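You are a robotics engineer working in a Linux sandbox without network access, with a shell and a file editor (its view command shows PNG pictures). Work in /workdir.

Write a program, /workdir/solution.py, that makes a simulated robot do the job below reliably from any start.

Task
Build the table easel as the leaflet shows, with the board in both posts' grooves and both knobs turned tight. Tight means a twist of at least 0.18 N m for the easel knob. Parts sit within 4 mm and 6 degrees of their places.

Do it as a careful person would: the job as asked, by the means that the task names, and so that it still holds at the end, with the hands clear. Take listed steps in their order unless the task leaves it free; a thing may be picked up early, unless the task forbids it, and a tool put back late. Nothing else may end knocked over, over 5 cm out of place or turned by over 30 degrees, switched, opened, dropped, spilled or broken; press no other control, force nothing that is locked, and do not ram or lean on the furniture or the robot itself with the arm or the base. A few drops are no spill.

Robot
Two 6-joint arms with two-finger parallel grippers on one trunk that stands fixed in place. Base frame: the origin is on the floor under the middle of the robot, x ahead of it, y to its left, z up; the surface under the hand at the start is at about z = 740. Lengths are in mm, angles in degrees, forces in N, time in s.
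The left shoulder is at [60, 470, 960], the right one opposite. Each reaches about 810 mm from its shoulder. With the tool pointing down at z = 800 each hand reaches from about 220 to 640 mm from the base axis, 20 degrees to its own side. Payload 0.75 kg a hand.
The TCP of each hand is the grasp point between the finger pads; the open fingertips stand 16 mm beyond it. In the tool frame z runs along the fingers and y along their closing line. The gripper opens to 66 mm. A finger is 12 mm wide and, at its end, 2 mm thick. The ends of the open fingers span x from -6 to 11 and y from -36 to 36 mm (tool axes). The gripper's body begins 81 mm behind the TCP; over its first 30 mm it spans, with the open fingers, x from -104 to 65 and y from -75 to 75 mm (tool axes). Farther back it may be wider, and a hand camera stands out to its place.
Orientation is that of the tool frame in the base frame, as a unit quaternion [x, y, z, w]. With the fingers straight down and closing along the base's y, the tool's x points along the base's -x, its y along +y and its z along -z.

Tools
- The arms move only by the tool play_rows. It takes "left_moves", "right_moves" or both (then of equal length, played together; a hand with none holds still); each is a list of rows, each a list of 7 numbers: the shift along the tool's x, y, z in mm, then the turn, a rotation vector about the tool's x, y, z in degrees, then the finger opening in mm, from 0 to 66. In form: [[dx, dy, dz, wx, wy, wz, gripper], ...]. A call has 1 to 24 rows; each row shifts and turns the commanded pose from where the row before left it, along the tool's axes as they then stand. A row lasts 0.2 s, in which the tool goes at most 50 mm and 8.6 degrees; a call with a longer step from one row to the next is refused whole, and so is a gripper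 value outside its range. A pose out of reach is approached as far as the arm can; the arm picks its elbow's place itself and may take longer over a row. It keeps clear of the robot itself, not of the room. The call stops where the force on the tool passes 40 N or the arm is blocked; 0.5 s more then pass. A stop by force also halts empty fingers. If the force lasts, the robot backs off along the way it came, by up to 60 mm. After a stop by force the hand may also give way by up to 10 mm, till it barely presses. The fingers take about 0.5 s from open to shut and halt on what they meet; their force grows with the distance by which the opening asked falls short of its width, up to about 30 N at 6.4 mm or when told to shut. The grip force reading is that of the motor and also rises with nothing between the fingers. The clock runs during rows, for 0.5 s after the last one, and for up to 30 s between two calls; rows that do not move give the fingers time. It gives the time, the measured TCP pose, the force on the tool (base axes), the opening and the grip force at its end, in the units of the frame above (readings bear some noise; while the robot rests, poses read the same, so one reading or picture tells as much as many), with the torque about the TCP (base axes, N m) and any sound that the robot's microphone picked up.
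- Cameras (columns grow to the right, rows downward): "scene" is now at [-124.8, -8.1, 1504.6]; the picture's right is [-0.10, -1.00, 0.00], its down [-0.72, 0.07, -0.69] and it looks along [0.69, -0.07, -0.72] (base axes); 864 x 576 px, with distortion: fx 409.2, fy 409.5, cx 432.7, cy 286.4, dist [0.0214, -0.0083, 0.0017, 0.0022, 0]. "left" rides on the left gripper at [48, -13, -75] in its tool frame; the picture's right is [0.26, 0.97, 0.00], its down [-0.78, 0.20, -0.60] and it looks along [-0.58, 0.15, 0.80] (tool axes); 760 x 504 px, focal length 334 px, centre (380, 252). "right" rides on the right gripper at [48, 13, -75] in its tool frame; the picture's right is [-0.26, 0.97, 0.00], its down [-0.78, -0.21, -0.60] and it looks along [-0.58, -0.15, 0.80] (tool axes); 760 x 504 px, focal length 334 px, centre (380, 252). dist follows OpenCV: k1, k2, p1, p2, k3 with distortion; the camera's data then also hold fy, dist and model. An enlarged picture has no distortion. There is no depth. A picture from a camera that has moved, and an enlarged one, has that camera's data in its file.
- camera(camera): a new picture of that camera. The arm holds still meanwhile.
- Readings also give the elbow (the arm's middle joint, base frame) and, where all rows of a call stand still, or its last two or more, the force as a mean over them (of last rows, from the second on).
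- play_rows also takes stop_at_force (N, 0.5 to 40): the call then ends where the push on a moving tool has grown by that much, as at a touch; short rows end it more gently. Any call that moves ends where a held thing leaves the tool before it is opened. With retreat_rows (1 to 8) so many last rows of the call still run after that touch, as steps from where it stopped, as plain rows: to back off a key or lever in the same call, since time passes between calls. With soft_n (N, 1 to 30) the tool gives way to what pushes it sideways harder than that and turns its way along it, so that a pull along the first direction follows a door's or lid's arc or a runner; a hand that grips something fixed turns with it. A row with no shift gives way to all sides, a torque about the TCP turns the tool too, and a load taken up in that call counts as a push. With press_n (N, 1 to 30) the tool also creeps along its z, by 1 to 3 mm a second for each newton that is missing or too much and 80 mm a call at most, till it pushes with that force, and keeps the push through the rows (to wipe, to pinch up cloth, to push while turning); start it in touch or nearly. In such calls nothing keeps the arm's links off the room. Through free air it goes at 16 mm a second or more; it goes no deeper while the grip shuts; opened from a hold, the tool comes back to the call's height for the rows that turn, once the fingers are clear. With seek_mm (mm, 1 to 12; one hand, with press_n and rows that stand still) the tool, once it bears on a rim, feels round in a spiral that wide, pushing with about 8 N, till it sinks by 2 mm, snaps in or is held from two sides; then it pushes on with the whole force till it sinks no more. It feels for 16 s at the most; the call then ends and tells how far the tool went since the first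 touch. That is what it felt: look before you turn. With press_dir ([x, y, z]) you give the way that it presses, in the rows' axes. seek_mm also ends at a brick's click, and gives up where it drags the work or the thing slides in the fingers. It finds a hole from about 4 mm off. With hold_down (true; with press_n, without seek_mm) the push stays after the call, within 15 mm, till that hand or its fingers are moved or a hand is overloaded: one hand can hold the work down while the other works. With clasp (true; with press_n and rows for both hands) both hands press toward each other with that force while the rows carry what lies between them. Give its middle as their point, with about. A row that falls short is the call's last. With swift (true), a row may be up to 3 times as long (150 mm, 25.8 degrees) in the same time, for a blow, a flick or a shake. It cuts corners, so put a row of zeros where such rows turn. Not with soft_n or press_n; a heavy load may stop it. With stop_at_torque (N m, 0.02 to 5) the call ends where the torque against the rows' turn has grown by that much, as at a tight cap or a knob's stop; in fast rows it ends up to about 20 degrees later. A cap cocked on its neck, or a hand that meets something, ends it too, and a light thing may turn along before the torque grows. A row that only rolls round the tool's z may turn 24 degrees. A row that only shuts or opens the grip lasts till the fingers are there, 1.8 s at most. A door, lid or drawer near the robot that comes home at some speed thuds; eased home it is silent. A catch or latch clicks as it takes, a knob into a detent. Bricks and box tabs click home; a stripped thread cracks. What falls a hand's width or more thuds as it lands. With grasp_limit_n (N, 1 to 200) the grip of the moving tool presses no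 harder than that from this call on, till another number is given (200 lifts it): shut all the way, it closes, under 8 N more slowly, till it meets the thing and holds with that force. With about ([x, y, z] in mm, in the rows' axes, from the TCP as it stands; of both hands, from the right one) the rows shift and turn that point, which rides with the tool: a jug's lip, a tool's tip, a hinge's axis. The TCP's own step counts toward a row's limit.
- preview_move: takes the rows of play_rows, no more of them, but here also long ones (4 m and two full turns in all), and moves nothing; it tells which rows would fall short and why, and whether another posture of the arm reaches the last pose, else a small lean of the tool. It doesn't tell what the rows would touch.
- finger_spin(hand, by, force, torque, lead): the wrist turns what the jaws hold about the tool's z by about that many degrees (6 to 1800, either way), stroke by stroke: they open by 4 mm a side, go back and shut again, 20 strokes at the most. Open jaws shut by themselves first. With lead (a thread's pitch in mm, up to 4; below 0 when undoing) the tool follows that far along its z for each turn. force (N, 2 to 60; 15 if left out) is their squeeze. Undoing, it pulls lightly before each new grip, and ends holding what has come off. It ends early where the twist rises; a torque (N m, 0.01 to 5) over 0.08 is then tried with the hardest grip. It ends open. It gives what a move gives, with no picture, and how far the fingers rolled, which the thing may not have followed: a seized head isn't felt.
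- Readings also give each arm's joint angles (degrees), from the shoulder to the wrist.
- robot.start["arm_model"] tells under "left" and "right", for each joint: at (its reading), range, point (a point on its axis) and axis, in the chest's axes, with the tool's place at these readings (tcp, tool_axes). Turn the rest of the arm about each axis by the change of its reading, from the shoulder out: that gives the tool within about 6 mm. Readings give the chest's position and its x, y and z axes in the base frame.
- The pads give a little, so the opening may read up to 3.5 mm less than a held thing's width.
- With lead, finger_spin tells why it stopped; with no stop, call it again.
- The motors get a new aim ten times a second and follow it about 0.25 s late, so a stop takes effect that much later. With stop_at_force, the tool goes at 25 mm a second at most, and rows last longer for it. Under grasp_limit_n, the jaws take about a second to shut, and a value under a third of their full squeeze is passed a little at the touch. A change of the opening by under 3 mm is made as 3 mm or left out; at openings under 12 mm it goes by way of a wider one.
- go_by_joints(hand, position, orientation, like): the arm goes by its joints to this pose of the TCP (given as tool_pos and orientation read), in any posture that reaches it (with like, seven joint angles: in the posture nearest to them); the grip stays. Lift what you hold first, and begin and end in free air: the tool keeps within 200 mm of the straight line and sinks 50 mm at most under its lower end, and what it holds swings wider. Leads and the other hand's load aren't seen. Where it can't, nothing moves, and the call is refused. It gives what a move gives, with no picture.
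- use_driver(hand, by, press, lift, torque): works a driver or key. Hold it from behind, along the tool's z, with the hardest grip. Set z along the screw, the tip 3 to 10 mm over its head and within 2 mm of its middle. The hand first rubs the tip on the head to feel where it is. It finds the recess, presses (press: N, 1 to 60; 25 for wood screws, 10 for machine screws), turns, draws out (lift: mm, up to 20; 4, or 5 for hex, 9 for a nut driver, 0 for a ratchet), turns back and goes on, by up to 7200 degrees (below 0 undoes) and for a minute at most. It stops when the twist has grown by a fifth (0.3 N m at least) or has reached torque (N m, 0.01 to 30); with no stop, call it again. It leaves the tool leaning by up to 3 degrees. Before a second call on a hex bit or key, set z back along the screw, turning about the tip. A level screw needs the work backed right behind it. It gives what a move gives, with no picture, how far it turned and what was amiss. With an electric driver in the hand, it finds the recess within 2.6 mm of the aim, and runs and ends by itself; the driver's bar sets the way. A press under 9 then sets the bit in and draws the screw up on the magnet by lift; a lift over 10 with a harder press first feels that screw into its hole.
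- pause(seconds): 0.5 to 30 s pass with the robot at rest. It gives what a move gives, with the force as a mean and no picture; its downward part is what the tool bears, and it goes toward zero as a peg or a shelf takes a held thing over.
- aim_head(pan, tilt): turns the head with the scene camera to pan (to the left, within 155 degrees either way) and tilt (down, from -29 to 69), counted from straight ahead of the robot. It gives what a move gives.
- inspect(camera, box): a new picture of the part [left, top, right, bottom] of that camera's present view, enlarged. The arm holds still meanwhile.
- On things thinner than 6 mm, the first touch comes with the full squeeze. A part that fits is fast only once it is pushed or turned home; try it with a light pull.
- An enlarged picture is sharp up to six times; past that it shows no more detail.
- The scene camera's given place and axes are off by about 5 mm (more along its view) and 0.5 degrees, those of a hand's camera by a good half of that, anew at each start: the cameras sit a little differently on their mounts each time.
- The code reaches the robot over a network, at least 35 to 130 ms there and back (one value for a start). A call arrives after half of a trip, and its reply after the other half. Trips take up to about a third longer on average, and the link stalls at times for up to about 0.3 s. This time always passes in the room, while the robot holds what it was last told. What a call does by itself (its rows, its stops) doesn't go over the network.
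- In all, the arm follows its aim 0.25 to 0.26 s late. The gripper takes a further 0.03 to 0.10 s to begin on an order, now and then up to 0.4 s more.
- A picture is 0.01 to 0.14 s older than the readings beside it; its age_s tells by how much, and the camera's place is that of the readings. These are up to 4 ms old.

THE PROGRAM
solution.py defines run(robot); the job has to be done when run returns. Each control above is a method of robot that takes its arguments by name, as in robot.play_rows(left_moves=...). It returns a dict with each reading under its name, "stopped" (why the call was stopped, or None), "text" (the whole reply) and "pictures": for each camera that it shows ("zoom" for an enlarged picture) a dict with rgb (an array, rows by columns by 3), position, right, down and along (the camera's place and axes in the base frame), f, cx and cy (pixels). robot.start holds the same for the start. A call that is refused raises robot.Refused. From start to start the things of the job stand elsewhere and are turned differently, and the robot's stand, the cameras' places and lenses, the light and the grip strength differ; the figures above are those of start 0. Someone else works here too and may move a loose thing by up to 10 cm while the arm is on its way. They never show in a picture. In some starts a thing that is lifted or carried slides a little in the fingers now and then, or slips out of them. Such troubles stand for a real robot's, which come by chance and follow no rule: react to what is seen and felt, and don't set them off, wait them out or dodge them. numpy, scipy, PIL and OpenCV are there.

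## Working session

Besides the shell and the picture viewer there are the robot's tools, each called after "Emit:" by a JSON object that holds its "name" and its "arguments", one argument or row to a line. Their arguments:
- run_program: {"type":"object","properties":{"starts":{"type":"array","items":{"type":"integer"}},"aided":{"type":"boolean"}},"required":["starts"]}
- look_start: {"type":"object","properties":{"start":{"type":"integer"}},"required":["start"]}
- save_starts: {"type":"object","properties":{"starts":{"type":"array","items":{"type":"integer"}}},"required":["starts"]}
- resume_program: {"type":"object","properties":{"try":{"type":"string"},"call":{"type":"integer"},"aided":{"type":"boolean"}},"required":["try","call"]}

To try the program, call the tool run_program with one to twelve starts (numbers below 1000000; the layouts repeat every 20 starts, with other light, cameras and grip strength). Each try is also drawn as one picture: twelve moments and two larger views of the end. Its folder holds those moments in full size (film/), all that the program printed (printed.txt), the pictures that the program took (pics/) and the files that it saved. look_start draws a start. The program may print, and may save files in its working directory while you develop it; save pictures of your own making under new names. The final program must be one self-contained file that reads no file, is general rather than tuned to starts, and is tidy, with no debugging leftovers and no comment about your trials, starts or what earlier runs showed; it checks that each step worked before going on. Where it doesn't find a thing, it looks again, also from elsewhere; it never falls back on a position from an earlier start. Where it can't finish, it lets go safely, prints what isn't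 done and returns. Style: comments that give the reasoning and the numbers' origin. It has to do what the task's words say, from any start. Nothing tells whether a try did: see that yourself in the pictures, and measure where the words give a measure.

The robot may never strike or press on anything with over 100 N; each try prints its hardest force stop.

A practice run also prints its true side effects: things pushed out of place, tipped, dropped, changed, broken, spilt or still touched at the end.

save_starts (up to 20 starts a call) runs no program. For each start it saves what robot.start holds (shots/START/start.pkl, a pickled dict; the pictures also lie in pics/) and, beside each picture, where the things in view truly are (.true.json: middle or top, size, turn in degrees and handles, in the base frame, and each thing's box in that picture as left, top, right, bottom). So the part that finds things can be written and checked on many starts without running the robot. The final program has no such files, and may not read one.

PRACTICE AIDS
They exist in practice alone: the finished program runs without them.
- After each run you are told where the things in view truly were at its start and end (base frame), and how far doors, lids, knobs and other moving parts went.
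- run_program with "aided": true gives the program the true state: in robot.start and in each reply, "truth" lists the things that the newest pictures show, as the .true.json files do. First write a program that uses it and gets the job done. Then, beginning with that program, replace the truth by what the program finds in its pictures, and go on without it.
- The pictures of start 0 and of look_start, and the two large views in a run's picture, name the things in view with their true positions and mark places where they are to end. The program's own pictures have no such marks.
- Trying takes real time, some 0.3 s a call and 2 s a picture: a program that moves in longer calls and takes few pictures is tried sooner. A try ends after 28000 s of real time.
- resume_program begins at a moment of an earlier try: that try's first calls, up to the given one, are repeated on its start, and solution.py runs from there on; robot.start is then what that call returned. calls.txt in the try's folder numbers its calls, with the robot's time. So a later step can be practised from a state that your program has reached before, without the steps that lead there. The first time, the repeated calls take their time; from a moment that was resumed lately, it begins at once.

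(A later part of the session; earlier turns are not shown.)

```bash
cd /workdir; cat src/90_job.py
```

```text
# ---------------------------------------------------------------------------
# The job, in the leaflet's order.
# ---------------------------------------------------------------------------

class Uprights:
    """The base's frame, shifted and turned to where the two posts' tops put it. The posts have some play
    in their sockets, and board, rail and knobs have to meet them where they stand."""

    def __init__(self, goals):
        self.goals = goals

    def posts(self):
        return [goal.part for goal in self.goals if goal.part]

    @property
    def pose(self):
        left, right = (apply(goal.part.pose if goal.part else goal.poses()[0], (0, 0, POST_LENGTH)) for goal in self.goals)
        return frame(Z, right - left, (left + right) / 2) @ shift(0, 0, SOCKET_DEPTH - POST_LENGTH)


class Builder:
    def __init__(self, robot):
        self.room = Room(robot)
        self.hands = Hands(self.room)
        self.planner = self.hands.planner
        self.goals, self.trouble = [], None
        self.bound_for, self.deliveries = None, 0       # of the part that was taken last

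    @property
    def base(self):
        return self.room.base

    @property
    def carrier(self):
        return next((arm for arm in self.room.arms if arm.held), None)

    def prepare(self):
        room = self.room
        for arm in room.arms:
            room.fit_camera(arm)
            arm.jump(self.hands.home(arm))
        room.face_table()
        room.take_stock()
        if not room.all("base"):
            self.hands.look_around()
        if not room.all("base"):
            raise Trouble("the base isn't to be seen")
        for arm in room.arms:
            self.hands.calibrate(arm)
        if room.missing():
            self.hands.look_around()
        if len(room.all("tray")) < 2:
            raise Trouble("a tray isn't to be seen")
        self.list_goals()

    def list_goals(self):
        """Of each pair the place that is harder to reach from the parts' tray comes first."""
        base, sides, flips = self.base, dict(left=-1, right=1), [a @ b for a in turns(Z, 2) for b in turns(X, 2)]
        forks = [Goal(f"{side} fork", "fork", base, shift(sides[side] * FORK_X, FORK_Y, -SOCKET_DEPTH) @ turn(Z, 90),
                      SOCKET_DEPTH, alike=turns(Z, 2)) for side in ("right", "left")]
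        roll = Goal("paper roll", "roll", base, shift(0, FORK_Y, NOTCH_FLOOR + 5 - SOCKET_DEPTH) @ turn(Y, 90), 18,
                    [(0, 0, -FORK_X), (0, 0, FORK_X)], [a @ b for a in turns(Z, 12) for b in turns(X, 2)], forks)
        posts = [Goal(f"{side} post", "post", base, shift(s * POST_X, 0, -SOCKET_DEPTH) @ turn(Z, 90 + 90 * s),
                      SOCKET_DEPTH) for side, s in sides.items()]
        uprights, top = Uprights(posts), POST_LENGTH - SOCKET_DEPTH
        board = Goal("board", "board", uprights, shift(0, 0, BOARD_HEIGHT / 2), top,
                     [(s * BOARD_WIDTH / 2, 0, -BOARD_HEIGHT / 2) for s in (-1, 1)], flips, posts)
        rail = Goal("rail", "rail", uprights, shift(0, 0, top + RAIL_THICKNESS / 2), STUD_LENGTH,
                    [(s * POST_X, 0, -RAIL_THICKNESS / 2) for s in (-1, 1)], flips, [*posts, board])
        knobs = [Goal(f"{side} knob", "knob", uprights, shift(s * POST_X, 0, top + RAIL_THICKNESS + THREAD_LENGTH),
                      STUD_LENGTH - RAIL_THICKNESS - THREAD_LENGTH, alike=turns(Z, 12), under=[rail])
                 for side, s in sides.items()]
        cups = [Goal(f"{side} cup", "cup", base, shift(sides[side] * CUP_X, CUP_Y, -SOCKET_DEPTH), SOCKET_DEPTH,
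                     alike=turns(Z, 16)) for side in ("right", "left")]
        self.goals, self.rail = [*forks, roll, *posts, board, rail, *knobs, *cups], rail

    # -- the base

    def base_path(self):
        """Both studs are in reach of a hand from above only if the base lies across, near the table's edge.
        It is turned midway between the trays, by a quarter turn or so at a time, with its corners on the table."""
        right, left = sorted((corners(tray)[:, 1] for tray in self.room.all("tray")), key=np.mean)
        between, spare = (right.max() + left.min()) / 2, max(0, (left.min() - right.max()) / 2 - 138)
        place = shift(self.room.area()[0][0] + 92, np.clip(0, between - spare, between + spare), BASE_TOP) @ turn(Z, -90)
        distance, angle = gap(place, self.base.pose)
        if distance < 22 and angle < 8:
            return None
        marks = [self.base.pose]
        if angle > 25:
            now = heading(self.base.pose[:3, 0])
            rest = wrap(-90 - now)
            pivot = shift(max(self.room.area()[0][0] + 140, 375), between, BASE_TOP)
            marks += [pivot @ turn(Z, now), pivot @ turn(Z, now + (rest if angle < 110 else rest / 2))]
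        if angle < 110:
            marks.append(place)
        path = marks[:1]
        for a, b in zip(marks, marks[1:]):
            count = int(np.dot(gap(a, b), (1, 1.7)) / 16) + 1      # a recess goes 1.7 mm for each degree
            path += [blend(a, b, k / count) for k in range(1, count + 1)]
        return path

    # -- the parts

    def survey(self, afresh=False):
        """Clears the view, finds what has moved, and notes what has dropped into a place of its own accord."""
        self.hands.park(*self.room.arms)
        self.room.review()
        if afresh:
            self.room.recount()
        if self.room.missing():
            self.hands.look_around()
        for part in self.room.parts():
            if not part.seat and not self.room.holder(part):
                goal = next((goal for goal in self.goals
                             if goal.kind == part.name and not goal.part and goal.met_by(part, self.base)), None)
                if goal:
                    goal.seat(part, self.base)
                elif not part.bounds:
                    part.lay(flat=False)
        checkpoint(self)

    def sunk(self, part):
        """How deep a part is in one of the places for its kind, whichever way it is turned there."""
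        misses = [(goal, goal.miss(part.pose)) for goal in self.goals if goal.kind == part.name]
        return max([0] + [goal.depth - miss[:, 2].min() for goal, miss in misses if np.abs(miss[:, :2]).max() < 6])

    def rise(self, part):
        """How far a part has to be lifted to be free."""
        return max(30, self.sunk(part) + HOVER)

    def stations(self, goal):
        """Places on the easel where a part can be put to be taken anew, by the other hand or from another side."""
        if goal.kind == "post":
            return [Goal("socket", "post", self.base, goal.local @ spin, goal.depth) for spin in turns(Z, 4)[1:]]
        if goal.kind == "fork":
            return [other for other in self.goals if other.kind == "fork" and other is not goal and not other.part]
        if goal.kind == "knob":
            top = goal.local[2, 3] - THREAD_LENGTH
            return [Goal("rail's top", "knob", goal.parent, shift(x, 0, top), 0, alike=turns(Z, 12), under=goal.under)
                    for x in (-70, -45, -20)]
        return []

    def routes(self, part, takings, stops, *further):
        """First legs of the ways that bring a part to one of the `stops`, and on to one of each `further` list."""
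        for stop in stops:
            first = self.planner.transfer(part, takings, stop)
            if first and further:
                anew = self.planner.takings(part, first.end, max(30, stop.depth + HOVER), grasps(part.name, first.end))
                if rest := next(self.routes(part, anew, *further), None):
                    yield first._replace(cost=first.cost + rest.cost)
            elif first:
                yield first

    def plans(self, part, goal):
        """Lists of plans for a part, from the plain ones to the last resorts. One that has fallen may have to be laid
        down otherwise first, a round one perhaps on its side; and it may leave the fingers only 3 mm on either side."""
        stations = self.stations(goal)
        for spare in (14, 6):
            takings = self.planner.takings(part, part.pose, self.rise(part), grasps(part.name, part.pose, spare))
            yield self.routes(part, takings, [goal])
            yield self.routes(part, takings, stations, [goal])
            takings = [taking for taking in takings if taking.room() > TIGHT]
            berths = self.planner.berths(part)
            yield self.routes(part, takings, berths, [goal])
            stops = (self.planner.berths(part, True), berths) if goal.kind in ("cup", "knob") else (berths, stations)
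            yield self.routes(part, takings, *stops, [goal])

    def plan(self, goal):
        """The best plan that brings a part to the goal or nearer to it, with as few stops on the way as can be."""
        earlier = [other.part for other in self.goals[:self.goals.index(goal)]]
        plans = []
        for rivals in zip(*[self.plans(part, goal) for part in self.room.all(goal.kind) if part not in earlier]):
            if plans := [plan for routes in rivals for plan in itertools.islice(routes, 3)]:
                break
        if not plans:
            raise Trouble(f"no hand can bring a {goal.kind} to its place")
        plan = min(plans, key=lambda plan: plan.cost)
        note("PLAN", goal.title, "->", plan.goal.title, round(plan.cost, 1), plan.arm.hand, plan.grasp.point, plan.start.round(), plan.arrival.round())
        return plan

    def berth(self, arm):
        """Where a held part can be put down: where it came from if that is still free, else on a tray."""
        part, origin = arm.held, arm.origin
        others = placed(thing for thing in self.room.parts() if thing is not part)
        free = origin.parent is not FURNITURE or clearance([(part.shape, shift(0, 0, 4) @ origin.local)], others) > 0
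        places = [origin] * bool(free) + self.planner.berths(part)
        return next((place for place in places if self.planner.delivery(arm, place)), None)

    def advance(self, goal, failures):
        """One step toward filling a place. After a failure, a part that is still in a hand is taken on to where
        it was bound. If it can't get there, or has failed to three times, it is put down to be taken anew."""
        if not self.carrier:
            if any(goal in other.under and other.part for other in self.goals) and not goal.part:
                raise Trouble("other parts are in its way")
            if goal.kind != "cup" and failures < 6 and (path := self.base_path()):
                return self.hands.drag(self.base, path)
            if goal.part:
                return self.hands.tighten(goal)
            plan = self.plan(goal)
            self.bound_for, self.deliveries = plan.goal, 0
            self.hands.pick(plan, self.rise(plan.part))
        arm = self.carrier
        self.deliveries += 1
        if self.deliveries > 3 or not self.planner.delivery(arm, self.bound_for):
            return self.put_away()
        self.hands.place(arm, self.bound_for)

    def put_away(self):
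        """If no berth can be reached, the hand goes back as it came and puts the part down as it now holds it."""
        arm = self.carrier
        berth = self.berth(arm)
        self.bound_for = berth or arm.origin
        note("PLAN put down ->", berth and berth.title, "[]")
        if berth:
            return self.hands.place(arm, berth)
        self.hands.go(arm, arm.lifted)
        self.hands.set_down(arm)

    def lean(self):
        """The level shift that would bring the rail over the sockets, seen in one picture with the base."""
        rail = self.rail.part
        self.base.loosen((1, 1, 0), (0, 0, 0.5))
        for part in self.room.parts():
            if part.name in ("post", "board", "rail", "knob"):
                on_top = part.name in ("rail", "knob")
                part.loosen(on_top * np.array([0.5, 2.5, 0]), (1, 0, 0.3))
        self.room.look([], [np.r_[corners(self.base), corners(rail)]], [self.base, rail])
        note("LEAN", rail.local[:3, 3], *[knob.local[:3, 3] for knob in self.room.all("knob")])
        return -rail.local[1, 3] * self.base.pose[:3, 1]

    def set_upright(self):
        """Tightening can leave the frame leaning in its sockets by as much as the task's 4 mm allow. From half of
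        that on it is set upright, held by the rail so that the knobs aren't disturbed."""
        for _ in range(3):
            way, rail = self.lean(), self.rail.part
            across = [grasp for grasp in grasps("rail", rail.pose) if grasp.axis[1]]
            plan = np.linalg.norm(way) > 2 and self.planner.transfer(
                rail, self.planner.takings(rail, rail.pose, 0, across), Berth("rail", rail.pose))
            if not plan:
                break
            self.hands.shove(plan, way)
            self.hands.park(plan.arm)

    def recover(self):
        """Frees the hands after a step went wrong. A part that is still held is lifted clear.
        One that is gone may have dropped back to where it came from, or into its place."""
        for arm in self.room.arms:
            part = arm.held
            arm.jump(arm.q)
            if part:
                arm.set_grip(0, GRIP_FORCE.get(part.name, 200))
            if part and arm.grasp.holds(arm.opening):
                arm.move(shift(0, 0, self.rise(part)) @ arm.tool.pose, free=False)
            elif part or arm.grip == 0:
                if part:
                    guesses = [part.pose, self.bound_for.resting(part.pose)]
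                    part.pose = arm.origin.resting(part.pose)
                    arm.origin.seat(part, self.base)
                    part.guesses = [part.local @ inverse(part.pose) @ guess for guess in guesses]
                self.hands.open(arm)
                self.hands.back_off(arm)

    def attempt(self, step, *arguments):
        """Whatever goes wrong in a step, the hands still have to be freed and the outcome told."""
        try:
            step(*arguments)
            return True
        except Exception as trouble:
            note("TROUBLE", step.__name__, trouble, "" if isinstance(trouble, Trouble) else _tb.format_exc())
            self.trouble = trouble
            return False

    def work(self, step, *arguments):
        worked = self.attempt(step, *arguments)
        if not worked:
            self.attempt(self.recover)
        self.attempt(self.survey)
        return worked

    def build(self):
        """Each place gets 14 steps, 8 of which may fail; after every third failure the loose parts are looked for afresh.
        The leaflet's order is binding, so the work ends at a place that stays empty."""
        if not any(self.attempt(self.prepare) for _ in range(3)):
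            return print(f"Nothing is built: {self.trouble}.")
        steps, failures = Counter(), Counter()
        while (goal := next((goal for goal in self.goals if not goal.done), None)) and steps[goal] < 14 and failures[goal] < 8:
            steps[goal] += 1
            self.planner.whim = 2.0 * failures[goal]
            if not self.work(self.advance, goal, failures[goal]):
                failures[goal] += 1
                if failures[goal] % 3 == 0:
                    self.attempt(self.survey, True)
        cause = self.trouble
        if self.carrier:
            self.work(self.put_away)
        if self.carrier:
            self.work(self.hands.set_down, self.carrier)
        upright = not goal and any(self.work(self.set_upright) for _ in range(2))
        undone = [goal.title + " (in place, not tight)" * bool(goal.part) for goal in self.goals if not goal.done]
        unseen = [goal.title for goal in self.goals if goal.part in self.room.unseen]
        print(f"Not done: {', '.join(undone)}. Last trouble: {cause}." if undone else "The easel is built.")
        if unseen:
            print(f"Put in place, but not made out at the last look: {', '.join(unseen)}.")
        if not undone and not upright:
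            print("It isn't checked that the frame stands upright.")


def run(robot):
    Builder(robot).build()
```

```bash
cd /workdir; cat src/60_eyes.py
```

```text
# ---------------------------------------------------------------------------
# What is known of the room, and how it is found and kept up to date.
# ---------------------------------------------------------------------------

KIT = dict(tray=2, base=1, board=1, roll=1, rail=1, post=2, fork=2, cup=2, knob=2)
WORK_AREA = ((180, -700), (720, 700))      # what the hands can reach of the table
FIRM = 0.4      # of a thing that is where it should be, about twice this share of edges is found; of others half
SOUND = 0.66    # the same for all the things in a picture together, when the camera is where it should be
# Sunlight is some 14 % warmer than the room's light. Gains for a picture as it is balanced, for a sunny patch in it,
# and for the shade in a sunny one.
LIGHTS = np.array([(1, 1, 1), (0.94, 1, 1.07), (1.07, 1, 0.94)])


def turns(axis, count, first=np.eye(4)):
    return [turn(axis, 360 * k / count) @ first for k in range(count)]


# The ways each thing can rest, that of the kit as delivered first. Those that share a silhouette
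# form a group, listed with the turn after which that silhouette repeats.
RESTS = dict(
    tray=[(180, [np.eye(4)])],
    base=[(180, turns(Z, 2))],
    board=[(180, [turn(X, -90)])],
    roll=[(180, [turn(Y, 90)])],
    rail=[(180, [np.eye(4)]), (180, [turn(X, 90)])],
    post=[(180, [r for roll in turns(Z, 4) for r in turns(Z, 2, turn(Y, -90) @ roll)]), (90, turns(Z, 4))],
    fork=[(180, turns(Z, 2, turn(X, -90))), (180, turns(Z, 2, turn(Y, 90))), (180, [np.eye(4), turn(X, 180)])],
    cup=[(1, [np.eye(4)]), (1, [turn(X, 180)]), (180, turns(Z, 2, turn(Y, 90)))],
    knob=[(1, [turn(Z, a) @ up for up in (np.eye(4), turn(X, 180)) for a in (0, 20, 40)]), (180, turns(Z, 2, turn(Y, 90))),
          (360, [turn(Y, 50)])])        # on the rims of its hub and its head
# Turned in these ways, a thing fills the same outline: only a stud, a groove, a notch or holes tell them apart.
TWINS = dict(base=turns(Z, 2), fork=turns(Y, 2), post=[flip @ spin for flip in turns(Y, 2) for spin in turns(Z, 4)])


def resting(shape, rotation):
    """The pose with this rotation that has the shape's middle over the origin and its lowest point on z = 0."""
    centred = rotation @ shift(*-shape.middle)
    return shift(0, 0, -apply(centred, shape.corners)[:, 2].min()) @ centred


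def middle(body):
    return apply(body.pose, body.shape.middle)


def corners(body):
    return apply(body.pose, body.shape.corners)


def covers(body, point, margin=0.0):
    """Whether a point lies over a flat, oblong body."""
    local = apply(inverse(body.pose), [*point[:2], TABLE])
    return bool(np.all(np.abs(local[:2]) < body.shape.corners[:, :2].max(0) + margin))


Trial = namedtuple("Trial", "score found support firmness local bounds")
Find = namedtuple("Find", "support thing view")


class Room:
    def __init__(self, robot):
        self.robot = robot
        self.arms = [Arm(robot, hand) for hand in SIDE]
        self.head = Body("head")
        self.things, self.lost, self.unseen = [], [], []
        self.near_edge = None

    @property
    def base(self):
        return next(thing for thing in self.things + self.lost if thing.name == "base")

    def all(self, kind):
        return [thing for thing in self.things if thing.name == kind]

    def holder(self, thing):
        return next((arm for arm in self.arms if arm.held is thing), None)

    def bodies(self):
        return self.things + [body for arm in self.arms for body in arm.bodies]

    # -- pictures

    def fit_camera(self, arm):
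        """The hand's camera sits some mm off its stated place; the fingers in its picture tell by how much."""
        picture = self.robot.camera(camera=arm.hand)["pictures"][arm.hand]
        arm.balance = white_balance(picture["rgb"])
        arm.camera.local = inverse(forward(arm.side, arm.q)) @ stated_pose(picture)
        arm.camera.allow(2.5, 0.3)
        Fit([View(picture, arm.camera)], arm.fingers, [arm.camera])

    def hand_view(self, arm):
        return View(self.robot.camera(camera=arm.hand)["pictures"][arm.hand], arm.camera, balance=arm.balance)

    def face_table(self):
        self.robot.aim_head(pan=0, tilt=52)         # from 750 mm above the table and 550 mm short of its middle
        picture = self.robot.camera(camera="scene")["pictures"]["scene"]
        self.whole = View(picture, self.head, stated_pose(picture))
        left, top, right, bottom = self.box(cuboid(*zip(*WORK_AREA), [TABLE]), 0)
        self.balance = white_balance(picture["rgb"][top:bottom, left:right])

    def box(self, points, margin):
        """The part of the scene camera's picture round these points, in its shape and enlarged six times at most."""
        pixels, depth = self.whole.project(points)
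        size = self.whole.size
        spare = margin * self.whole.focal[0] / depth.mean()
        extent = size * np.clip(((np.ptp(pixels, axis=0) + 2 * spare) / size).max(), 1 / 6, 1)
        corner = np.clip((pixels.min(0) + pixels.max(0) - extent) / 2, 0, size - extent)
        return [int(v) for v in (*corner, *(corner + extent))]

    def scene_view(self, points, margin=30):
        picture = self.robot.inspect(camera="scene", box=self.box(points, margin))["pictures"]["zoom"]
        return View(picture, self.head, stated_pose(picture), self.balance)

    def wide_view(self):
        return self.scene_view(cuboid(*zip(*WORK_AREA), [TABLE]), 0)

    # -- following what is known

    def fit(self, views, arms=()):
        """Fits all parts, and the hands that took pictures, to these views."""
        fingers = [finger for arm in arms for finger in arm.fingers]
        return Fit(views, self.parts() + fingers, self.parts() + [arm.tool for arm in arms], self.bodies())

    def look(self, arms, spots=(), wanted=()):
        """Takes a picture from each of these hands and an enlarged one round each group of points, and learns
        from them where things are and how the arms are off. The `wanted` things have to show where expected."""
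        views = [self.hand_view(arm) for arm in arms] + [self.scene_view(points) for points in spots]
        for arm in arms:
            arm.before_look()
        fit, still = self.fit(views, arms), [part for part in self.parts() if not self.holder(part)]
        adrift = [(arm, view) for arm, view in zip(arms, views) if fit.support(still, [view]) < SOUND]
        if adrift:
            trace_fit(fit, "adrift")
            fit.undo()
            for arm, view in adrift:
                self.relocate(arm, view, [t.body for t in fit.traces if t.view is view and t.body in still])
            fit = self.fit(views, arms)
        astray = [thing for thing in wanted if fit.firmness(thing) < FIRM]
        if astray:
            trace_fit(fit, "astray")
            carried = any(thing.seat for thing in astray) and fit.firmness(self.base) < FIRM
            fit.undo()
            for thing in dict.fromkeys([self.base] * bool(carried) + astray):
                self.refind(thing, views)
            fit = self.fit(views, arms)
        trace_fit(fit)
        missed = [f"the {thing.name}" for thing in astray if fit.firmness(thing) < FIRM]
        if missed or not wanted and fit.support(still) < SOUND - 0.1:
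            fit.undo()
            raise Trouble(f"{' or '.join(missed) or 'something'} isn't where it was expected")
        for arm in arms:
            arm.learn(fit)
        for thing in self.things:
            if fit.lengths([thing])[0] > 40:
                thing.doubt = thing.play
        return views

    def relocate(self, arm, view, things):
        """A hand's picture doesn't match these things. If the head sees them in their places, the arm may be
        farther off than was thought. The fit is begun from all round its pose, and taken if it then matches well."""
        witness = Fit([self.wide_view()], things, things, self.bodies())
        witness.undo()
        if witness.support(things) < SOUND + 0.08:
            note("   relocate: things have moved", round(witness.support(things), 2))
            return
        expected, covariance = arm.tool.local, arm.covariance
        arm.covariance = covariance + 0.3 * np.diag(arm.SPREAD ** 2)
        arm.before_look()
        results = []
        for offset in 12 * np.r_[np.zeros((1, 3)), np.eye(3), -np.eye(3)]:
            arm.tool.local = shift(*offset) @ expected
            fit = Fit([view], things, [arm.tool], self.bodies())
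            results.append((fit.score(*things), fit.support(things), arm.tool.local, fit))
        score, support, best, fit = max(results, key=lambda result: result[0])
        note("   relocate", arm.hand, round(score), round(support, 2), difference(best, expected))
        if support > SOUND + 0.08 and score > 60:
            arm.tool.local, fit.starts = best, [expected]
            arm.learn(fit)
        else:
            arm.tool.local, arm.covariance = expected, covariance
        arm.before_look()

    def refind(self, thing, views):
        """Tries poses round the expected one: a held part slides and swings between the pads, a loose one shifts
        on its floor, and one in its seat has a little play. Its own guesses are tried too, free of its bounds,
        and for a loose part that fits poorly those in which it lies on something."""
        expected, bounds, holder = thing.local, thing.bounds, self.holder(thing)
        if holder:
            down = -holder.tool.pose[2, :3] * (1, 0, 1)
            guesses = [shift(*down * slide) @ turn(Y, swing, PINCH) @ expected
                       for slide in (-5, 0, 6, 12) for swing in (0, -7, 7, -15, 15, -25, 25)]
            spread = np.array([3, 0.5, 3, 1.5, 4, 1.5])
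        else:
            centre, step = (bounds[0], 4) if thing.seat else (expected, 9)
            guesses = [expected] + [shift(x, y) @ centre for x, y in itertools.product((0, -step, step), repeat=2)]
            spread = np.array([4, 4, 2, 2, 2, 10 if thing.name == "knob" else 4])
        results = [self.trial(thing, views, guess, spread, bounds) for guess in guesses]
        results += [result for guess in thing.guesses if (result := self.trial(thing, views, guess, spread)).support > 0.5]
        if not thing.parent and thing is not self.base and max(result.firmness for result in results) < 2 * FIRM:
            thing.local = expected
            results += self.tumble(thing, views)
        best = max(results, key=lambda result: (result.firmness >= FIRM, result.score - 15 * (result.bounds is not bounds)))
        found = best.firmness >= FIRM
        note("   refind", thing.name, found, difference(best.local, expected, thing.pivot), "free" * (best.bounds is not bounds), round(best.firmness, 2))
        thing.local, thing.bounds = (best.local, best.bounds) if found else (expected, bounds)
        thing.seat = thing.seat if thing.bounds else None
        thing.loosen(1, 1)
        return found

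    def trial(self, thing, views, guess, spread, bounds=None):
        """Fits a thing from a guess that may be off by `spread`."""
        thing.local, thing.bounds = guess, bounds
        thing.confine()
        thing.doubt = np.diag(np.minimum(spread, (bounds[2] - bounds[1]) / 2 if bounds else spread) ** 2.0 + 1e-6)
        fit = Fit(views, [thing], [thing], self.bodies())
        found, expected = fit.lengths([thing])
        return Trial(fit.score(thing), found, found / max(expected, thing.shape.radius * 3),
                     fit.firmness(thing) * (found > 20), thing.local, bounds)

    def tumble(self, thing, views):
        """Trials of a thing that has fallen on or against others. It is tipped every way, and moved along the line
        of sight till it lies on top of them. With so much freedom, only a good match that is in nothing else counts."""
        start, centre = thing.pose, middle(thing)
        sight = unit(views[-1].pose[:3, 3] - centre)
        others = placed([FURNITURE] + [other for other in self.things if other is not thing])
        tips = [np.eye(4)] + [turn(t[:3, 0], angle, centre) for angle, count in ((10, 6), (22, 10)) for t in turns(Z, count)]
        results = []
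        for tip in tips:
            where = shift(*-15 * sight) @ tip @ start
            while clearance([(thing.shape, where)], others, 0) < -1:
                where = shift(*3 * sight) @ where
            results.append(self.trial(thing, views, where, np.array([5, 5, 5, 4, 4, 4])))
        for result in sorted(results, key=lambda result: -result.score)[:3]:       # ribs and cradles aren't known
            results += [self.trial(thing, views, shift(*up * sight) @ result.local, np.full(6, 3)) for up in (0, 12)]
        return [result for result in results if result.firmness > 1.3 * FIRM and result.support > 0.58
                and clearance([(thing.shape, result.local)], others, 0) > -5]

    def turned_over(self, thing, views, margin):
        """Tries a thing's twins at one and the same pose, so that only their differences count, and takes the one
        that is better by `margin` mm of edge. Gives whether that is another than was thought."""
        own, doubt, bounds, centre = thing.local, thing.doubt, thing.bounds, shift(*thing.shape.middle)
        twins = [own @ centre @ twin @ inverse(centre) for twin in TWINS.get(thing.name, [np.eye(4)])]
        results = [self.trial(thing, views, twin, np.zeros(6)) for twin in twins]
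        best = max(results, key=lambda result: result.score)
        turned = best.score > results[0].score + 2 * margin and best.found > results[0].found + margin
        note("   twins", thing.name, [(round(r.score), round(r.found)) for r in results], turned)
        thing.local, thing.doubt, thing.bounds = (best.local, doubt, None) if turned else (own, doubt, bounds)
        thing.seat = thing.seat if thing.bounds else None
        return turned

    def stands(self, thing, views, length=0.0):
        """Whether these views show a thing just where it is thought to be, with at least so many mm of its edges."""
        fit = Fit(views, [thing], [thing], self.bodies())
        there = fit.firmness(thing) >= FIRM and fit.lengths([thing])[0] >= length
        if not there:
            fit.undo()
        return there

    def review(self):
        """With the arms out of the way: what isn't where it was thought to be is looked for anew.
        The base comes first, since the parts in it go with it."""
        wide = self.wide_view()
        for tray in self.all("tray"):
            self.follow_tray(tray, wide)
        fit = self.fit([wide])
        trace_fit(fit)
        doubtful = [part for part in self.parts()
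                    if not self.holder(part) and (part.guesses or fit.firmness(part) < 1.5 * FIRM)]
        fit.undo()      # the wide picture is too coarse to improve on the closer ones
        self.unseen = []
        for part in sorted(doubtful, key=lambda part: part.name != "base"):
            if self.base in self.lost and self.base in part.lineage():
                continue
            views = [self.scene_view(corners(part))]
            for guess in part.guesses:
                points = apply(part.pose @ inverse(part.local) @ guess, part.shape.corners)
                if not any(view.shows(points).all() for view in views):
                    views.append(self.scene_view(points))
            if not self.refind(part, views):
                self.lose(part, wide)
            part.guesses = []
        self.complete(wide, self.scene_view)

    def lose(self, part, wide):
        """A part that has been seen in its seat may be hidden there by glare or shade.
        It is taken to have left only if one like it turns up elsewhere."""
        note("   lost", part.name, middle(part), bool(part.seat))
        if part.seat and not part.guesses:
            find = self.search(part.name, wide, self.scene_view, 0.7)
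            if find and np.linalg.norm(middle(find.thing) - middle(part)) > 30:
                part.pose = find.thing.pose
                part.lay(find.thing.flat)
            else:
                self.unseen.append(part)
            return
        self.things.remove(part)
        self.lost.append(part)
        part.seat = None
        if part is self.base:
            self.complete(wide, self.scene_view)

    def follow_tray(self, tray, wide):
        """A tray's pale edges are faint, so it is taken to have moved only if it fits much better elsewhere."""
        if Fit([wide], [tray], [tray], self.bodies()).support([tray]) < 0.3:
            self.things.remove(tray)
            find = self.search("tray", wide, self.scene_view)
            self.add(find.thing if find else tray)

    def missing(self):
        return [kind for kind, count in KIT.items() for _ in range(count - len(self.all(kind)))]

    def complete(self, wide, close_up):
        """Looks for all that is missing; for what was lost, first where it was last seen. A post and the rail look
        much alike, so among them the best match comes first. Gives the views in which things were found."""
        for thing in self.lost[:]:
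            if thing.name in self.missing():
                view = close_up(corners(thing))
                if view.shows(corners(thing)).all() and self.stands(thing, [view], thing.shape.radius * 2):
                    self.lost.remove(thing)
                    self.things.append(thing)
        bars = ("post", "rail")
        views = self.gather(wide, close_up, bars)
        while finds := [find for kind in bars if kind in self.missing() and (find := self.search(kind, wide, close_up))]:
            best = max(finds, key=lambda find: find.support)
            self.add(best.thing)
            views.append(best.view)
        return views

    def gather(self, wide, close_up, sure):
        """Looks once for each thing that is missing. For the kinds in `sure` a fair match isn't enough."""
        views = []
        for kind in self.missing():
            if find := self.search(kind, wide, close_up, 0.8 if kind in sure else 0.5):
                self.add(find.thing)
                views.append(find.view)
        return views

    def recount(self):
        """The loose parts are looked for as if they had never been seen, in case one was mistaken.
        Where that brings no sure match, what was known of them still counts."""
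        loose = [part for part in self.parts() if not part.parent and part is not self.base]
        self.things = [thing for thing in self.things if thing not in loose]
        wide = self.wide_view()
        self.gather(wide, self.scene_view, KIT)
        self.lost += [part for part in loose if part.name in self.missing()
                      and all(np.linalg.norm(middle(part) - middle(other)) > 12 for other in self.parts())]
        self.complete(wide, self.scene_view)

    # -- finding things

    def floor(self, kind, point):
        """The height that a thing rests at there. The board's ribs are 12 mm high, the roll's cradle 2 mm."""
        if kind not in ("tray", "base"):
            if any(covers(base, point) for base in self.all("base")):
                return BASE_TOP
            if any(covers(tray, point) for tray in self.all("tray")):
                return TRAY_FLOOR + dict(board=12, roll=2).get(kind, 0)
        return TABLE

    def area(self):
        """The trays stand a little in from the table's near edge; its wooden front lies nearer than they."""
        if self.near_edge is None and len(self.all("tray")) == 2:
            self.near_edge = min(corners(tray)[:, 0].min() for tray in self.all("tray"))
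        return ((self.near_edge - 12, WORK_AREA[0][1]), WORK_AREA[1]) if self.near_edge else WORK_AREA

    def parts(self):
        return [thing for thing in self.things if thing.name != "tray"]

    def candidates(self, kind, wide, close_up):
        """Things of this kind, lying flat, that might explain a patch of its colour in the view `wide`.
        Each comes with the share of its edges that its closer view bears out; an unusual way to rest counts less."""
        shape, eye, tried = SHAPES[kind], wide.pose[:3, 3], []
        for gains, (group, (period, rotations)) in itertools.product(LIGHTS, enumerate(RESTS[kind])):
            rest = resting(shape, rotations[0])
            usual = TABLE if kind in ("tray", "base") else TRAY_FLOOR + 12 * (kind == "board")
            lift = apply(rest, shape.middle)[2]
            for x, y, angle in sightings(wide, gains, shape, rest, usual, period, self.area(), self.things)[:6]:
                if any(group == other and np.hypot(x - a, y - b) < 8 for other, a, b in tried):
                    continue
                tried.append((group, x, y))
                ray = np.array([x, y, usual + lift]) - eye
                spot = eye + ray * (BASE_TOP + lift - eye[2]) / ray[2]
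                floor = self.floor(kind, spot if self.floor(kind, spot) == BASE_TOP else (x, y))
                spot = eye + ray * (floor + lift - eye[2]) / ray[2]
                place = shift(*spot[:2], floor) @ turn(Z, angle)
                view = close_up(apply(place @ rest, shape.corners))
                tests = [self.test(kind, place @ resting(shape, rotation), view) for rotation in rotations]
                _, support, thing = max(tests, key=lambda test: test[0])
                self.turned_over(thing, [view], 0)
                ray = middle(thing) - view.pose[:3, 3]
                thing.pose = shift(*ray * (floor + lift - middle(thing)[2]) / ray[2]) @ thing.pose      # back on its floor
                thing.lay()
                note("   cand", kind, group, gains[0], np.round([x, y, angle], 2), np.round(support, 2))
                yield Find(support - 0.05 * bool(group), thing, view)

    def search(self, kind, wide, close_up, least=0.5):
        """The best find of one more thing of this kind, or None; `close_up` gives a view of some points. Of a thing
        that lies flat some nine tenths of the edges are found, and of a post taken for the rail up to 0.7.
        One that was lost may lie tipped."""
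        finds, fallen = [], kind != "base" and any(thing.name == kind for thing in self.lost)
        for find in self.candidates(kind, wide, close_up):
            finds.append(find)
            if find.support > max(least, 0.85 if fallen else 0.7):
                break
        else:
            for _, thing, view in sorted(finds, key=lambda find: -find.support)[:4] if fallen else ():
                tipped = Body(kind, thing.shape, thing.local)
                tipped.allow(0, 0, thing.shape.middle)
                if trials := self.tumble(tipped, [view]):
                    best = max(trials, key=lambda trial: trial.score)
                    tipped.local = best.local
                    self.turned_over(tipped, [view], 0)
                    tipped.lay(flat=False)
                    note("   tipped", kind, middle(tipped), round(best.support, 2))
                    finds.append(Find(best.support - 0.08, tipped, view))
        least = 0.35 if kind == "tray" else least
        return max((find for find in finds if find.support > least), key=lambda find: find.support, default=None)

    def add(self, found):
        """A thing that was lost keeps its body, so that whatever is attached to it follows."""
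        thing = next((thing for thing in self.lost if thing.name == found.name), found)
        if thing is not found:
            self.lost.remove(thing)
            note("   found", thing.name, middle(found), found.pose[2, :3])
            thing.pose = found.pose
            thing.lay(found.flat)
        self.things.append(thing)

    def test(self, kind, where, view):
        """How well a thing fits near this pose: its score, the share of its edges that is found, and its body.
        The camera's place is least sure along its view, by a hundredth, so in a second fit the thing may go that way."""
        thing = Body(kind, SHAPES[kind], where)
        thing.allow((6, 6, 0), (0, 0, 12 if kind == "knob" else 5), thing.shape.middle)
        Fit([view], [thing], [thing], self.bodies())
        sight = middle(thing) - view.pose[:3, 3]
        thing.doubt = variances((0.7, 0.7, 0), (0, 0, 0.7)) + block_diag(np.outer(sight, sight) / 100 ** 2, np.zeros((3, 3)))
        fit = Fit([view], [thing], [thing], self.bodies())
        found, expected = fit.lengths([thing])
        return fit.score(thing), found / max(expected, thing.shape.radius * 3), thing

    def take_stock(self):
        """Finds the kit. Things of known size on a level table also show how the head's camera is off."""
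        self.things, self.lost, self.near_edge = [], [], None
        wide = self.wide_view()
        views = self.complete(wide, self.scene_view)
        self.head.allow((5, 5, 7), 0.5, wide.pose[:3, 3])
        for things, free in ((self.parts(), [self.head]), (self.all("tray"), [])):
            for thing in things:
                thing.doubt = variances((8, 8, 0), (0, 0, 3))
            if things:
                Fit(views, things, things + free, self.bodies())
        for thing in self.things:
            thing.doubt = thing.play
        self.near_edge = None       # to be taken anew from the trays as they are now known
```

```bash
cd /workdir; cat src/50_arm.py; cat dev/o1.txt
```

```text
# ---------------------------------------------------------------------------
# An arm: where it truly is, and how to bring it somewhere in spite of sag and friction.
# ---------------------------------------------------------------------------

class Trouble(Exception):
    """A step went wrong; the hands can be freed and the step tried anew."""


class Arm:
    """`q` holds the joint readings, `tool` is the body at the tool's true pose.

    The two differ by `errors`: six joint offsets, the shift and turn of the shoulder, a shift of the TCP,
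    and a leftover that holds only near the present posture. Each look improves them (a Kalman filter)."""
    # The readings are said to be some mm and 2 to 6 degrees off; nearly all of that sits in the wrist.
    SPREAD = np.r_[0.8, 0.8, 0.8, 3, 3, 3, 6, 6, 4, 0.4, 0.4, 0.5, 1, 1, 1, 0.7, 0.7, 0.7, 0.18, 0.18, 0.18]
    # Link masses (kg) at their centres, for arms of this build: (joint before the link, mass, centre).
    MASSES = ((1, 0.8, (30, 0, 200)), (2, 0.32, (110, 0, 0)), (3, 0.4, (270, 0, 0)), (4, 0.12, (30, 0, 0)),
              (5, 0.65, (110, 0, 15)))
    SOFTNESS = np.array([0.7, 0.14, 0.15, 0.7, 0.45, 0])     # degrees that a joint gives for each N m
    FRICTION = np.array([0.26, 0.72, 0.48, 0.16, 0.1, 0.3])  # degrees by which a moving joint trails its aim
    SCATTER = np.array([0.04, 0.05, 0.05, 0.2, 0.15, 0.25])  # degrees by which it misses even so
    LEARNING = np.array([0.4, 0.4, 0.35, 0.12, 0.12, 0.12])  # the wrist's misses are mostly chance

    def __init__(self, robot, hand):
        self.robot, self.hand, self.side = robot, hand, SIDE[hand]
        self.mirror = np.array([-self.side, 1, 1, -self.side, 1, -self.side])
        self.errors, self.covariance = np.zeros(len(self.SPREAD)), np.diag(self.SPREAD ** 2)
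        self.trails = np.array([-self.FRICTION, self.FRICTION])      # going down and going up
        self.tool = Body("tool", palm_shape(self.side))
        self.camera = Body("camera", parent=self.tool)
        self.fingers = [Body("finger", finger_shape(s), parent=self.tool) for s in (-1, 1)]
        self.limbs = [Body("upper arm", UPPER_ARM_SHAPE), Body("forearm", FOREARM_SHAPE)]
        self.bodies = [self.tool, *self.fingers, *self.limbs]
        self.q = self.aim = None
        self.held = self.grasp = self.origin = self.lifted = None     # a part, how and from where it was taken
        self.read(robot.start)
        self.grip = self.opening

    # -- where it is

    def read(self, reply):
        self.opening = reply[self.hand + "_grip_width"]
        for finger, s in zip(self.fingers, (-1, 1)):
            finger.local = shift(0, s * self.opening / 2, 0)
        # Joints and pose are both rounded; together they give the joints more finely.
        joints = np.array(reply[self.hand + "_joint angles"])[[0, 1, 3, 4, 5, 6]] * self.mirror
        reading = pose(Rotation.from_quat(reply[self.hand + "_orientation"]).as_matrix(), reply[self.hand + "_tool_pos"])
        system = np.r_[jacobian(self.side, joints), 0.7 * np.eye(6)]
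        miss = np.r_[difference(reading, forward(self.side, joints)), np.zeros(6)]
        q = joints + np.linalg.lstsq(system, miss, rcond=None)[0]
        if self.q is not None:
            kept = np.ones(len(self.SPREAD))
            kept[-6:] = np.exp(-np.abs(q - self.q).max() / 40)       # the leftover fades over some 40 degrees
            self.errors = self.errors * kept
            self.covariance = self.covariance * np.outer(kept, kept) + np.diag((1 - kept ** 2) * self.SPREAD ** 2)
        self.q = q
        self.update_bodies()

    def update_bodies(self):
        self.tool.local = self.model(self.q)
        for limb, where in zip(self.limbs, self.limb_poses(self.q)):
            limb.local = where

    def model(self, q, errors=None):
        e = self.errors if errors is None else errors
        tool = twist(e[6:12], shoulder(self.side)) @ forward(self.side, q + e[:6]) @ shift(*e[12:15])
        return twist(e[15:], tool[:3, 3]) @ tool

    def limb_poses(self, q):
        frames = links(self.side, q + self.errors[:6])
        return frames[1], frames[3]

    def postures(self, tool, margin=0.0):
        """The joint readings at which the tool truly has this pose."""
        e = self.errors
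        plain = inverse(twist(e[6:12], shoulder(self.side))) @ twist(-e[15:], tool[:3, 3]) @ tool @ shift(*-e[12:15])
        found = [q - e[:6] for q in postures(self.side, plain)]
        return [q for q in found if np.all((q > JOINT_LOW + margin) & (q < JOINT_HIGH - margin))]

    def posture(self, tool, near, margin=0.0):
        """The same, in the posture that `near` has, or None."""
        q = min(self.postures(tool, margin), key=lambda q: np.abs(q - near).sum(), default=None)
        return q if q is not None and np.abs(q - near).max() < 70 else None

    def before_look(self):
        self.covariance[-6:, -6:] += 0.06 * np.diag(self.SPREAD[-6:] ** 2)
        self.gradient = np.array([difference(self.model(self.q, self.errors + step), self.tool.local) / 0.01
                                  for step in 0.01 * np.eye(len(self.errors))]).T
        self.tool.doubt = self.gradient @ self.covariance @ self.gradient.T

    def learn(self, fit):
        gain = self.covariance @ self.gradient.T @ np.linalg.inv(self.tool.doubt)
        self.errors = self.errors + gain @ fit.moved(self.tool)
        self.covariance = self.covariance - gain @ (self.tool.doubt - fit.doubt(self.tool)) @ gain.T
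        self.errors[15:] += difference(self.tool.local, self.model(self.q))      # what the linear step missed
        self.update_bodies()

    # -- how it moves

    def sag(self, q):
        frames = links(self.side, q)
        torque = np.zeros(6)
        for j, (f, axis) in enumerate(zip(frames, JOINT_AXES)):
            for k, mass, centre in self.MASSES:
                if k >= j:
                    torque[j] += np.cross(apply(frames[k], centre) - f[:3, 3], -9.81e-3 * mass * Z) @ f[:3, :3] @ axis
        return self.SOFTNESS * torque

    def aim_for(self, q, going=0.0):
        """The aim that brings the joints to q as they go this way, or that keeps them there."""
        share = np.clip(going / 0.06, -0.5, 0.5) + 0.5
        return q - self.sag(q) + share * self.trails[1] + (1 - share) * self.trails[0]

    def speeds(self, q, point):
        """The shift of a point of the tool for a degree of each joint."""
        speeds = jacobian(self.side, q + self.errors[:6])
        return speeds[:3] + np.cross(np.radians(speeds[3:].T), self.model(q)[:3, :3] @ point).T

    def lead(self, q, force, point=PINCH):
        """How far the aims must lie beyond q for a point of the tool to push with this force."""
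        return self.SOFTNESS * np.degrees(force @ self.speeds(q, point)) / 1000

    def aims_along(self, path):
        """Each joint's aim leads it by its friction."""
        going = np.diff(path, axis=0)
        return [self.aim_for(q, way) for q, way in zip(path, [going[0], *going])]

    def jump(self, q, halvings=3):
        """Goes by the joints. The robot refuses wide swings, so those are made in halves."""
        aim = self.aim_for(q, q - self.q)
        tool = forward(self.side, aim)
        try:
            reply = self.robot.go_by_joints(hand=self.hand, position=tool[:3, 3].tolist(),
                                            orientation=Rotation.from_matrix(tool[:3, :3]).as_quat().tolist(),
                                            like=np.insert(q * self.mirror, 2, 0).tolist())
        except self.robot.Refused as refusal:
            if not halvings:
                raise Trouble(f"the {self.hand} arm can't go there: {refusal}")
            self.jump((self.q + q) / 2, halvings - 1)
            return self.jump(q, halvings - 1)
        self.aim = aim
        self.take(reply)

    def take(self, reply):
        self.read(reply)
        if reply["stopped"]:
            self.aim = None
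            raise Trouble(f"the {self.hand} arm was stopped: {reply['stopped']}")

    def rows(self, aims):
        """Rows are steps from the commanded pose, which is unknown after a stop till a jump sets it anew."""
        if self.aim is None:
            self.jump(self.q)
        tools = [forward(self.side, aim) for aim in (self.aim, *aims)]
        self.aim = aims[-1]
        steps = [inverse(a) @ b for a, b in zip(tools, tools[1:])]
        return [[*step[:3, 3].tolist(), *rotvec(step).tolist(), float(self.grip)] for step in steps]

    def play(self, aims):
        rows = self.rows(aims)
        for start in range(0, len(rows), 24):
            try:
                self.take(self.robot.play_rows(**{self.hand + "_moves": rows[start:start + 24]}))
            except self.robot.Refused as refusal:
                self.aim = None
                raise Trouble(f"the {self.hand} arm can't move so: {refusal}")

    def trace(self, tools, near, margin=1.0):
        """The postures, one following from the other, for a run of poses; None if one is out of reach."""
        path = [near]
        for tool in tools:
            path.append(self.posture(tool, path[-1], margin))
            if path[-1] is None:
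                return None
        return path[1:]

    def move(self, *tools, point=(0, 0, 0), pace=6.0, free=True):
        """Takes the tool's `point` in straight lines through its places in `tools`, by `pace` mm a row.
        At the end the aims fall back, so that the joints rest unstrained and don't creep."""
        steps = [self.tool.pose]
        for tool in tools:
            distance, angle = gap(tool, steps[-1], point)
            count = int(max(distance / pace, 3 * angle / pace)) + 1
            steps += [blend(steps[-1], tool, k / count, point) for k in range(1, count + 1)]
        path = self.trace(steps, self.q)
        if path is None:
            raise Trouble(f"the {self.hand} arm doesn't reach along its way")
        aims = self.aims_along(path)
        self.play(aims[len(path) == 2:] + [aims[-1]] * 2 + [self.aim_for(path[-1])] * 2)
        if free:
            self.learn_friction(path[-1], path[-1] - path[-2])

    def learn_friction(self, wanted, going):
        """Only a move in free air tells how large the friction is."""
        miss = np.clip(wanted - self.q, -0.5, 0.5) * self.LEARNING * (np.abs(going) > 0.03)
        self.trails += miss * np.where([going < 0, going > 0], 1.0, 0.3)
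        half = np.clip((self.trails[1] - self.trails[0]) / 2, 0.5 * self.FRICTION, 1.8 * self.FRICTION)
        self.trails = self.trails.mean(0) + np.array([-half, half])

    def nudge(self, tool, points, free=True):
        """A move of a few mm that brings the tool's `points` to their places in `tool`. Each joint that moves
        adds its own scatter, so only those are used that do more good than harm; the others keep their aims."""
        here, speeds = self.tool.pose, jacobian(self.side, self.q + self.errors[:6])
        weights = np.array([1, 1, 0.5]) / np.sqrt(len(points))      # height matters less; a degree counts as 0.7 mm
        system = np.vstack([(speeds[:3].T + np.cross(np.radians(speeds[3:].T), here[:3, :3] @ p)).T * weights[:, None]
                            for p in points] + [0.7 * speeds[3:]])
        miss = np.r_[((apply(tool, points) - apply(here, points)) * weights).ravel(), 0.7 * difference(tool, here)[3:]]
        choices = []
        for used in np.array(list(itertools.product((0, 1), repeat=6)))[1:]:
            step = np.linalg.lstsq(system * used, miss, rcond=None)[0] * used
            choices.append((np.sum((system @ step - miss) ** 2) + np.sum((system * used * self.SCATTER) ** 2), step))
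        step = min(choices, key=lambda choice: choice[0])[1]
        path = np.linspace(self.q, self.q + step, int(np.linalg.norm(miss) / 1.5) + 2)
        aims = self.aims_along(path)[len(path) == 2:]
        aims += [aims[-1]] * 2 + [self.aim_for(path[-1])] * 2
        self.play([aim if self.aim is None else np.where(step == 0, self.aim, aim) for aim in aims])
        note("      nudge", step, "miss", self.q - path[-1])
        if free:
            self.learn_friction(path[-1], step)

    def settle(self, tool, points, tolerance, tries):
        for _ in range(tries):
            miss = (apply(tool, points) - apply(self.tool.pose, points)) * (1, 1, 0.5)
            if np.linalg.norm(miss, axis=1).max() < tolerance and gap(tool, self.tool.pose)[1] < 1.2:
                return
            self.nudge(tool, points)

    def press(self, point, forces, shake):
        """Pushes straight down at a point of the tool, row by row with these forces. Aiming lower instead would
        push sideways too, as the joints differ in softness. Waist and wrist shake the point by `shake` mm."""
        speeds = self.speeds(self.q, point)
        going = np.zeros(6)
        going[1:3] = np.linalg.lstsq(speeds[:, 1:3], -Z, rcond=None)[0]
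        swing = (self.FRICTION + np.minimum(shake / np.linalg.norm(speeds, axis=0), shake)) * (1, 0, 0, 1, 1, 1) * (shake > 0)
        periods = np.array([7, 1, 1, 9, 11, 5])
        aims = [self.aim_for(self.q, going) + self.lead(self.q, -force * Z, point) + swing * np.sin(2 * np.pi * k / periods)
                for k, force in enumerate(forces)]
        self.play(aims + [self.aim_for(self.q, going) + self.lead(self.q, -forces[-1] * Z, point)] * 2)

    def roll(self, angle, push=0.0):
        """Turns the last joint alone while the hand pushes down with `push` N. Gives the twist in N m that
        the joint's motor then holds, its own friction included."""
        if self.aim is None:
            self.jump(self.q)
        start = self.aim_for(self.q) + self.lead(self.q, -push * Z)
        start[5] = self.aim[5]
        count = int(abs(angle) / 18) + 1
        rows = self.rows([start]) + [[0, 0, 0, 0, 0, angle / count, float(self.grip)]] * count
        self.aim = start + (0, 0, 0, 0, 0, angle)
        reply = self.robot.play_rows(**{self.hand + "_moves": rows})
        self.take(reply)
        return -np.dot(reply[self.hand + "_moment"], forward(self.side, self.q)[:3, 2])

    def relax(self):
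        """Takes the strain out of the joints where they stand."""
        rest = self.aim_for(self.q)
        self.play(np.linspace(rest if self.aim is None else self.aim, rest, 5)[1:])

    def set_grip(self, opening, force=200):
        self.grip = opening
        still = [0, 0, 0, 0, 0, 0, float(opening)]
        self.take(self.robot.play_rows(**{self.hand + "_moves": [still] * 3}, grasp_limit_n=force))
```

```bash
cd /workdir; cat dev/o1.txt; grep -n "" runs/027_start222/notes.txt | grep -v "nudge\|rolled" | awk -F: '$1>0' | grep -n -B6 -A3 "no free way" | cut -c1-230 | head -70
```

```text
392-516:[717]    twins cup [(434, 467)] False
393-517:[720]       fit   | [-0.19 -0.1  -0.04 -0.03  0.09  0.  ] | 0.98 0.94
394-518:[721] at grasp [-0.56 -0.68  0.63 -0.09  0.14  0.03]
395-519:[722] closed 43.4 44
396-520:[725]       fit   | [0.21 0.09 0.28 0.03 0.03 0.03] | 1.00 0.99
397-521:[725] lifted 43.4 [ 1.51  0.05  0.29  0.22  0.35 -0.  ]
398:522:[725] TROUBLE _advance no free way for the left arm 
399-523:[731]       fit  post 0.63 | | 0.94
400-524:[731] CHECKPOINT
401:525:[731] TROUBLE _advance no free way for the left arm 
402-526:[736]       fit  post 0.63 | | 0.94
403-527:[736] CHECKPOINT
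404:528:[736] TROUBLE _advance no free way for the left arm 
405-529:[742]       fit  post 0.63 | | 0.94
406-530:[742] CHECKPOINT
407-531:[743]       fit  post 0.63 | | 0.94
```

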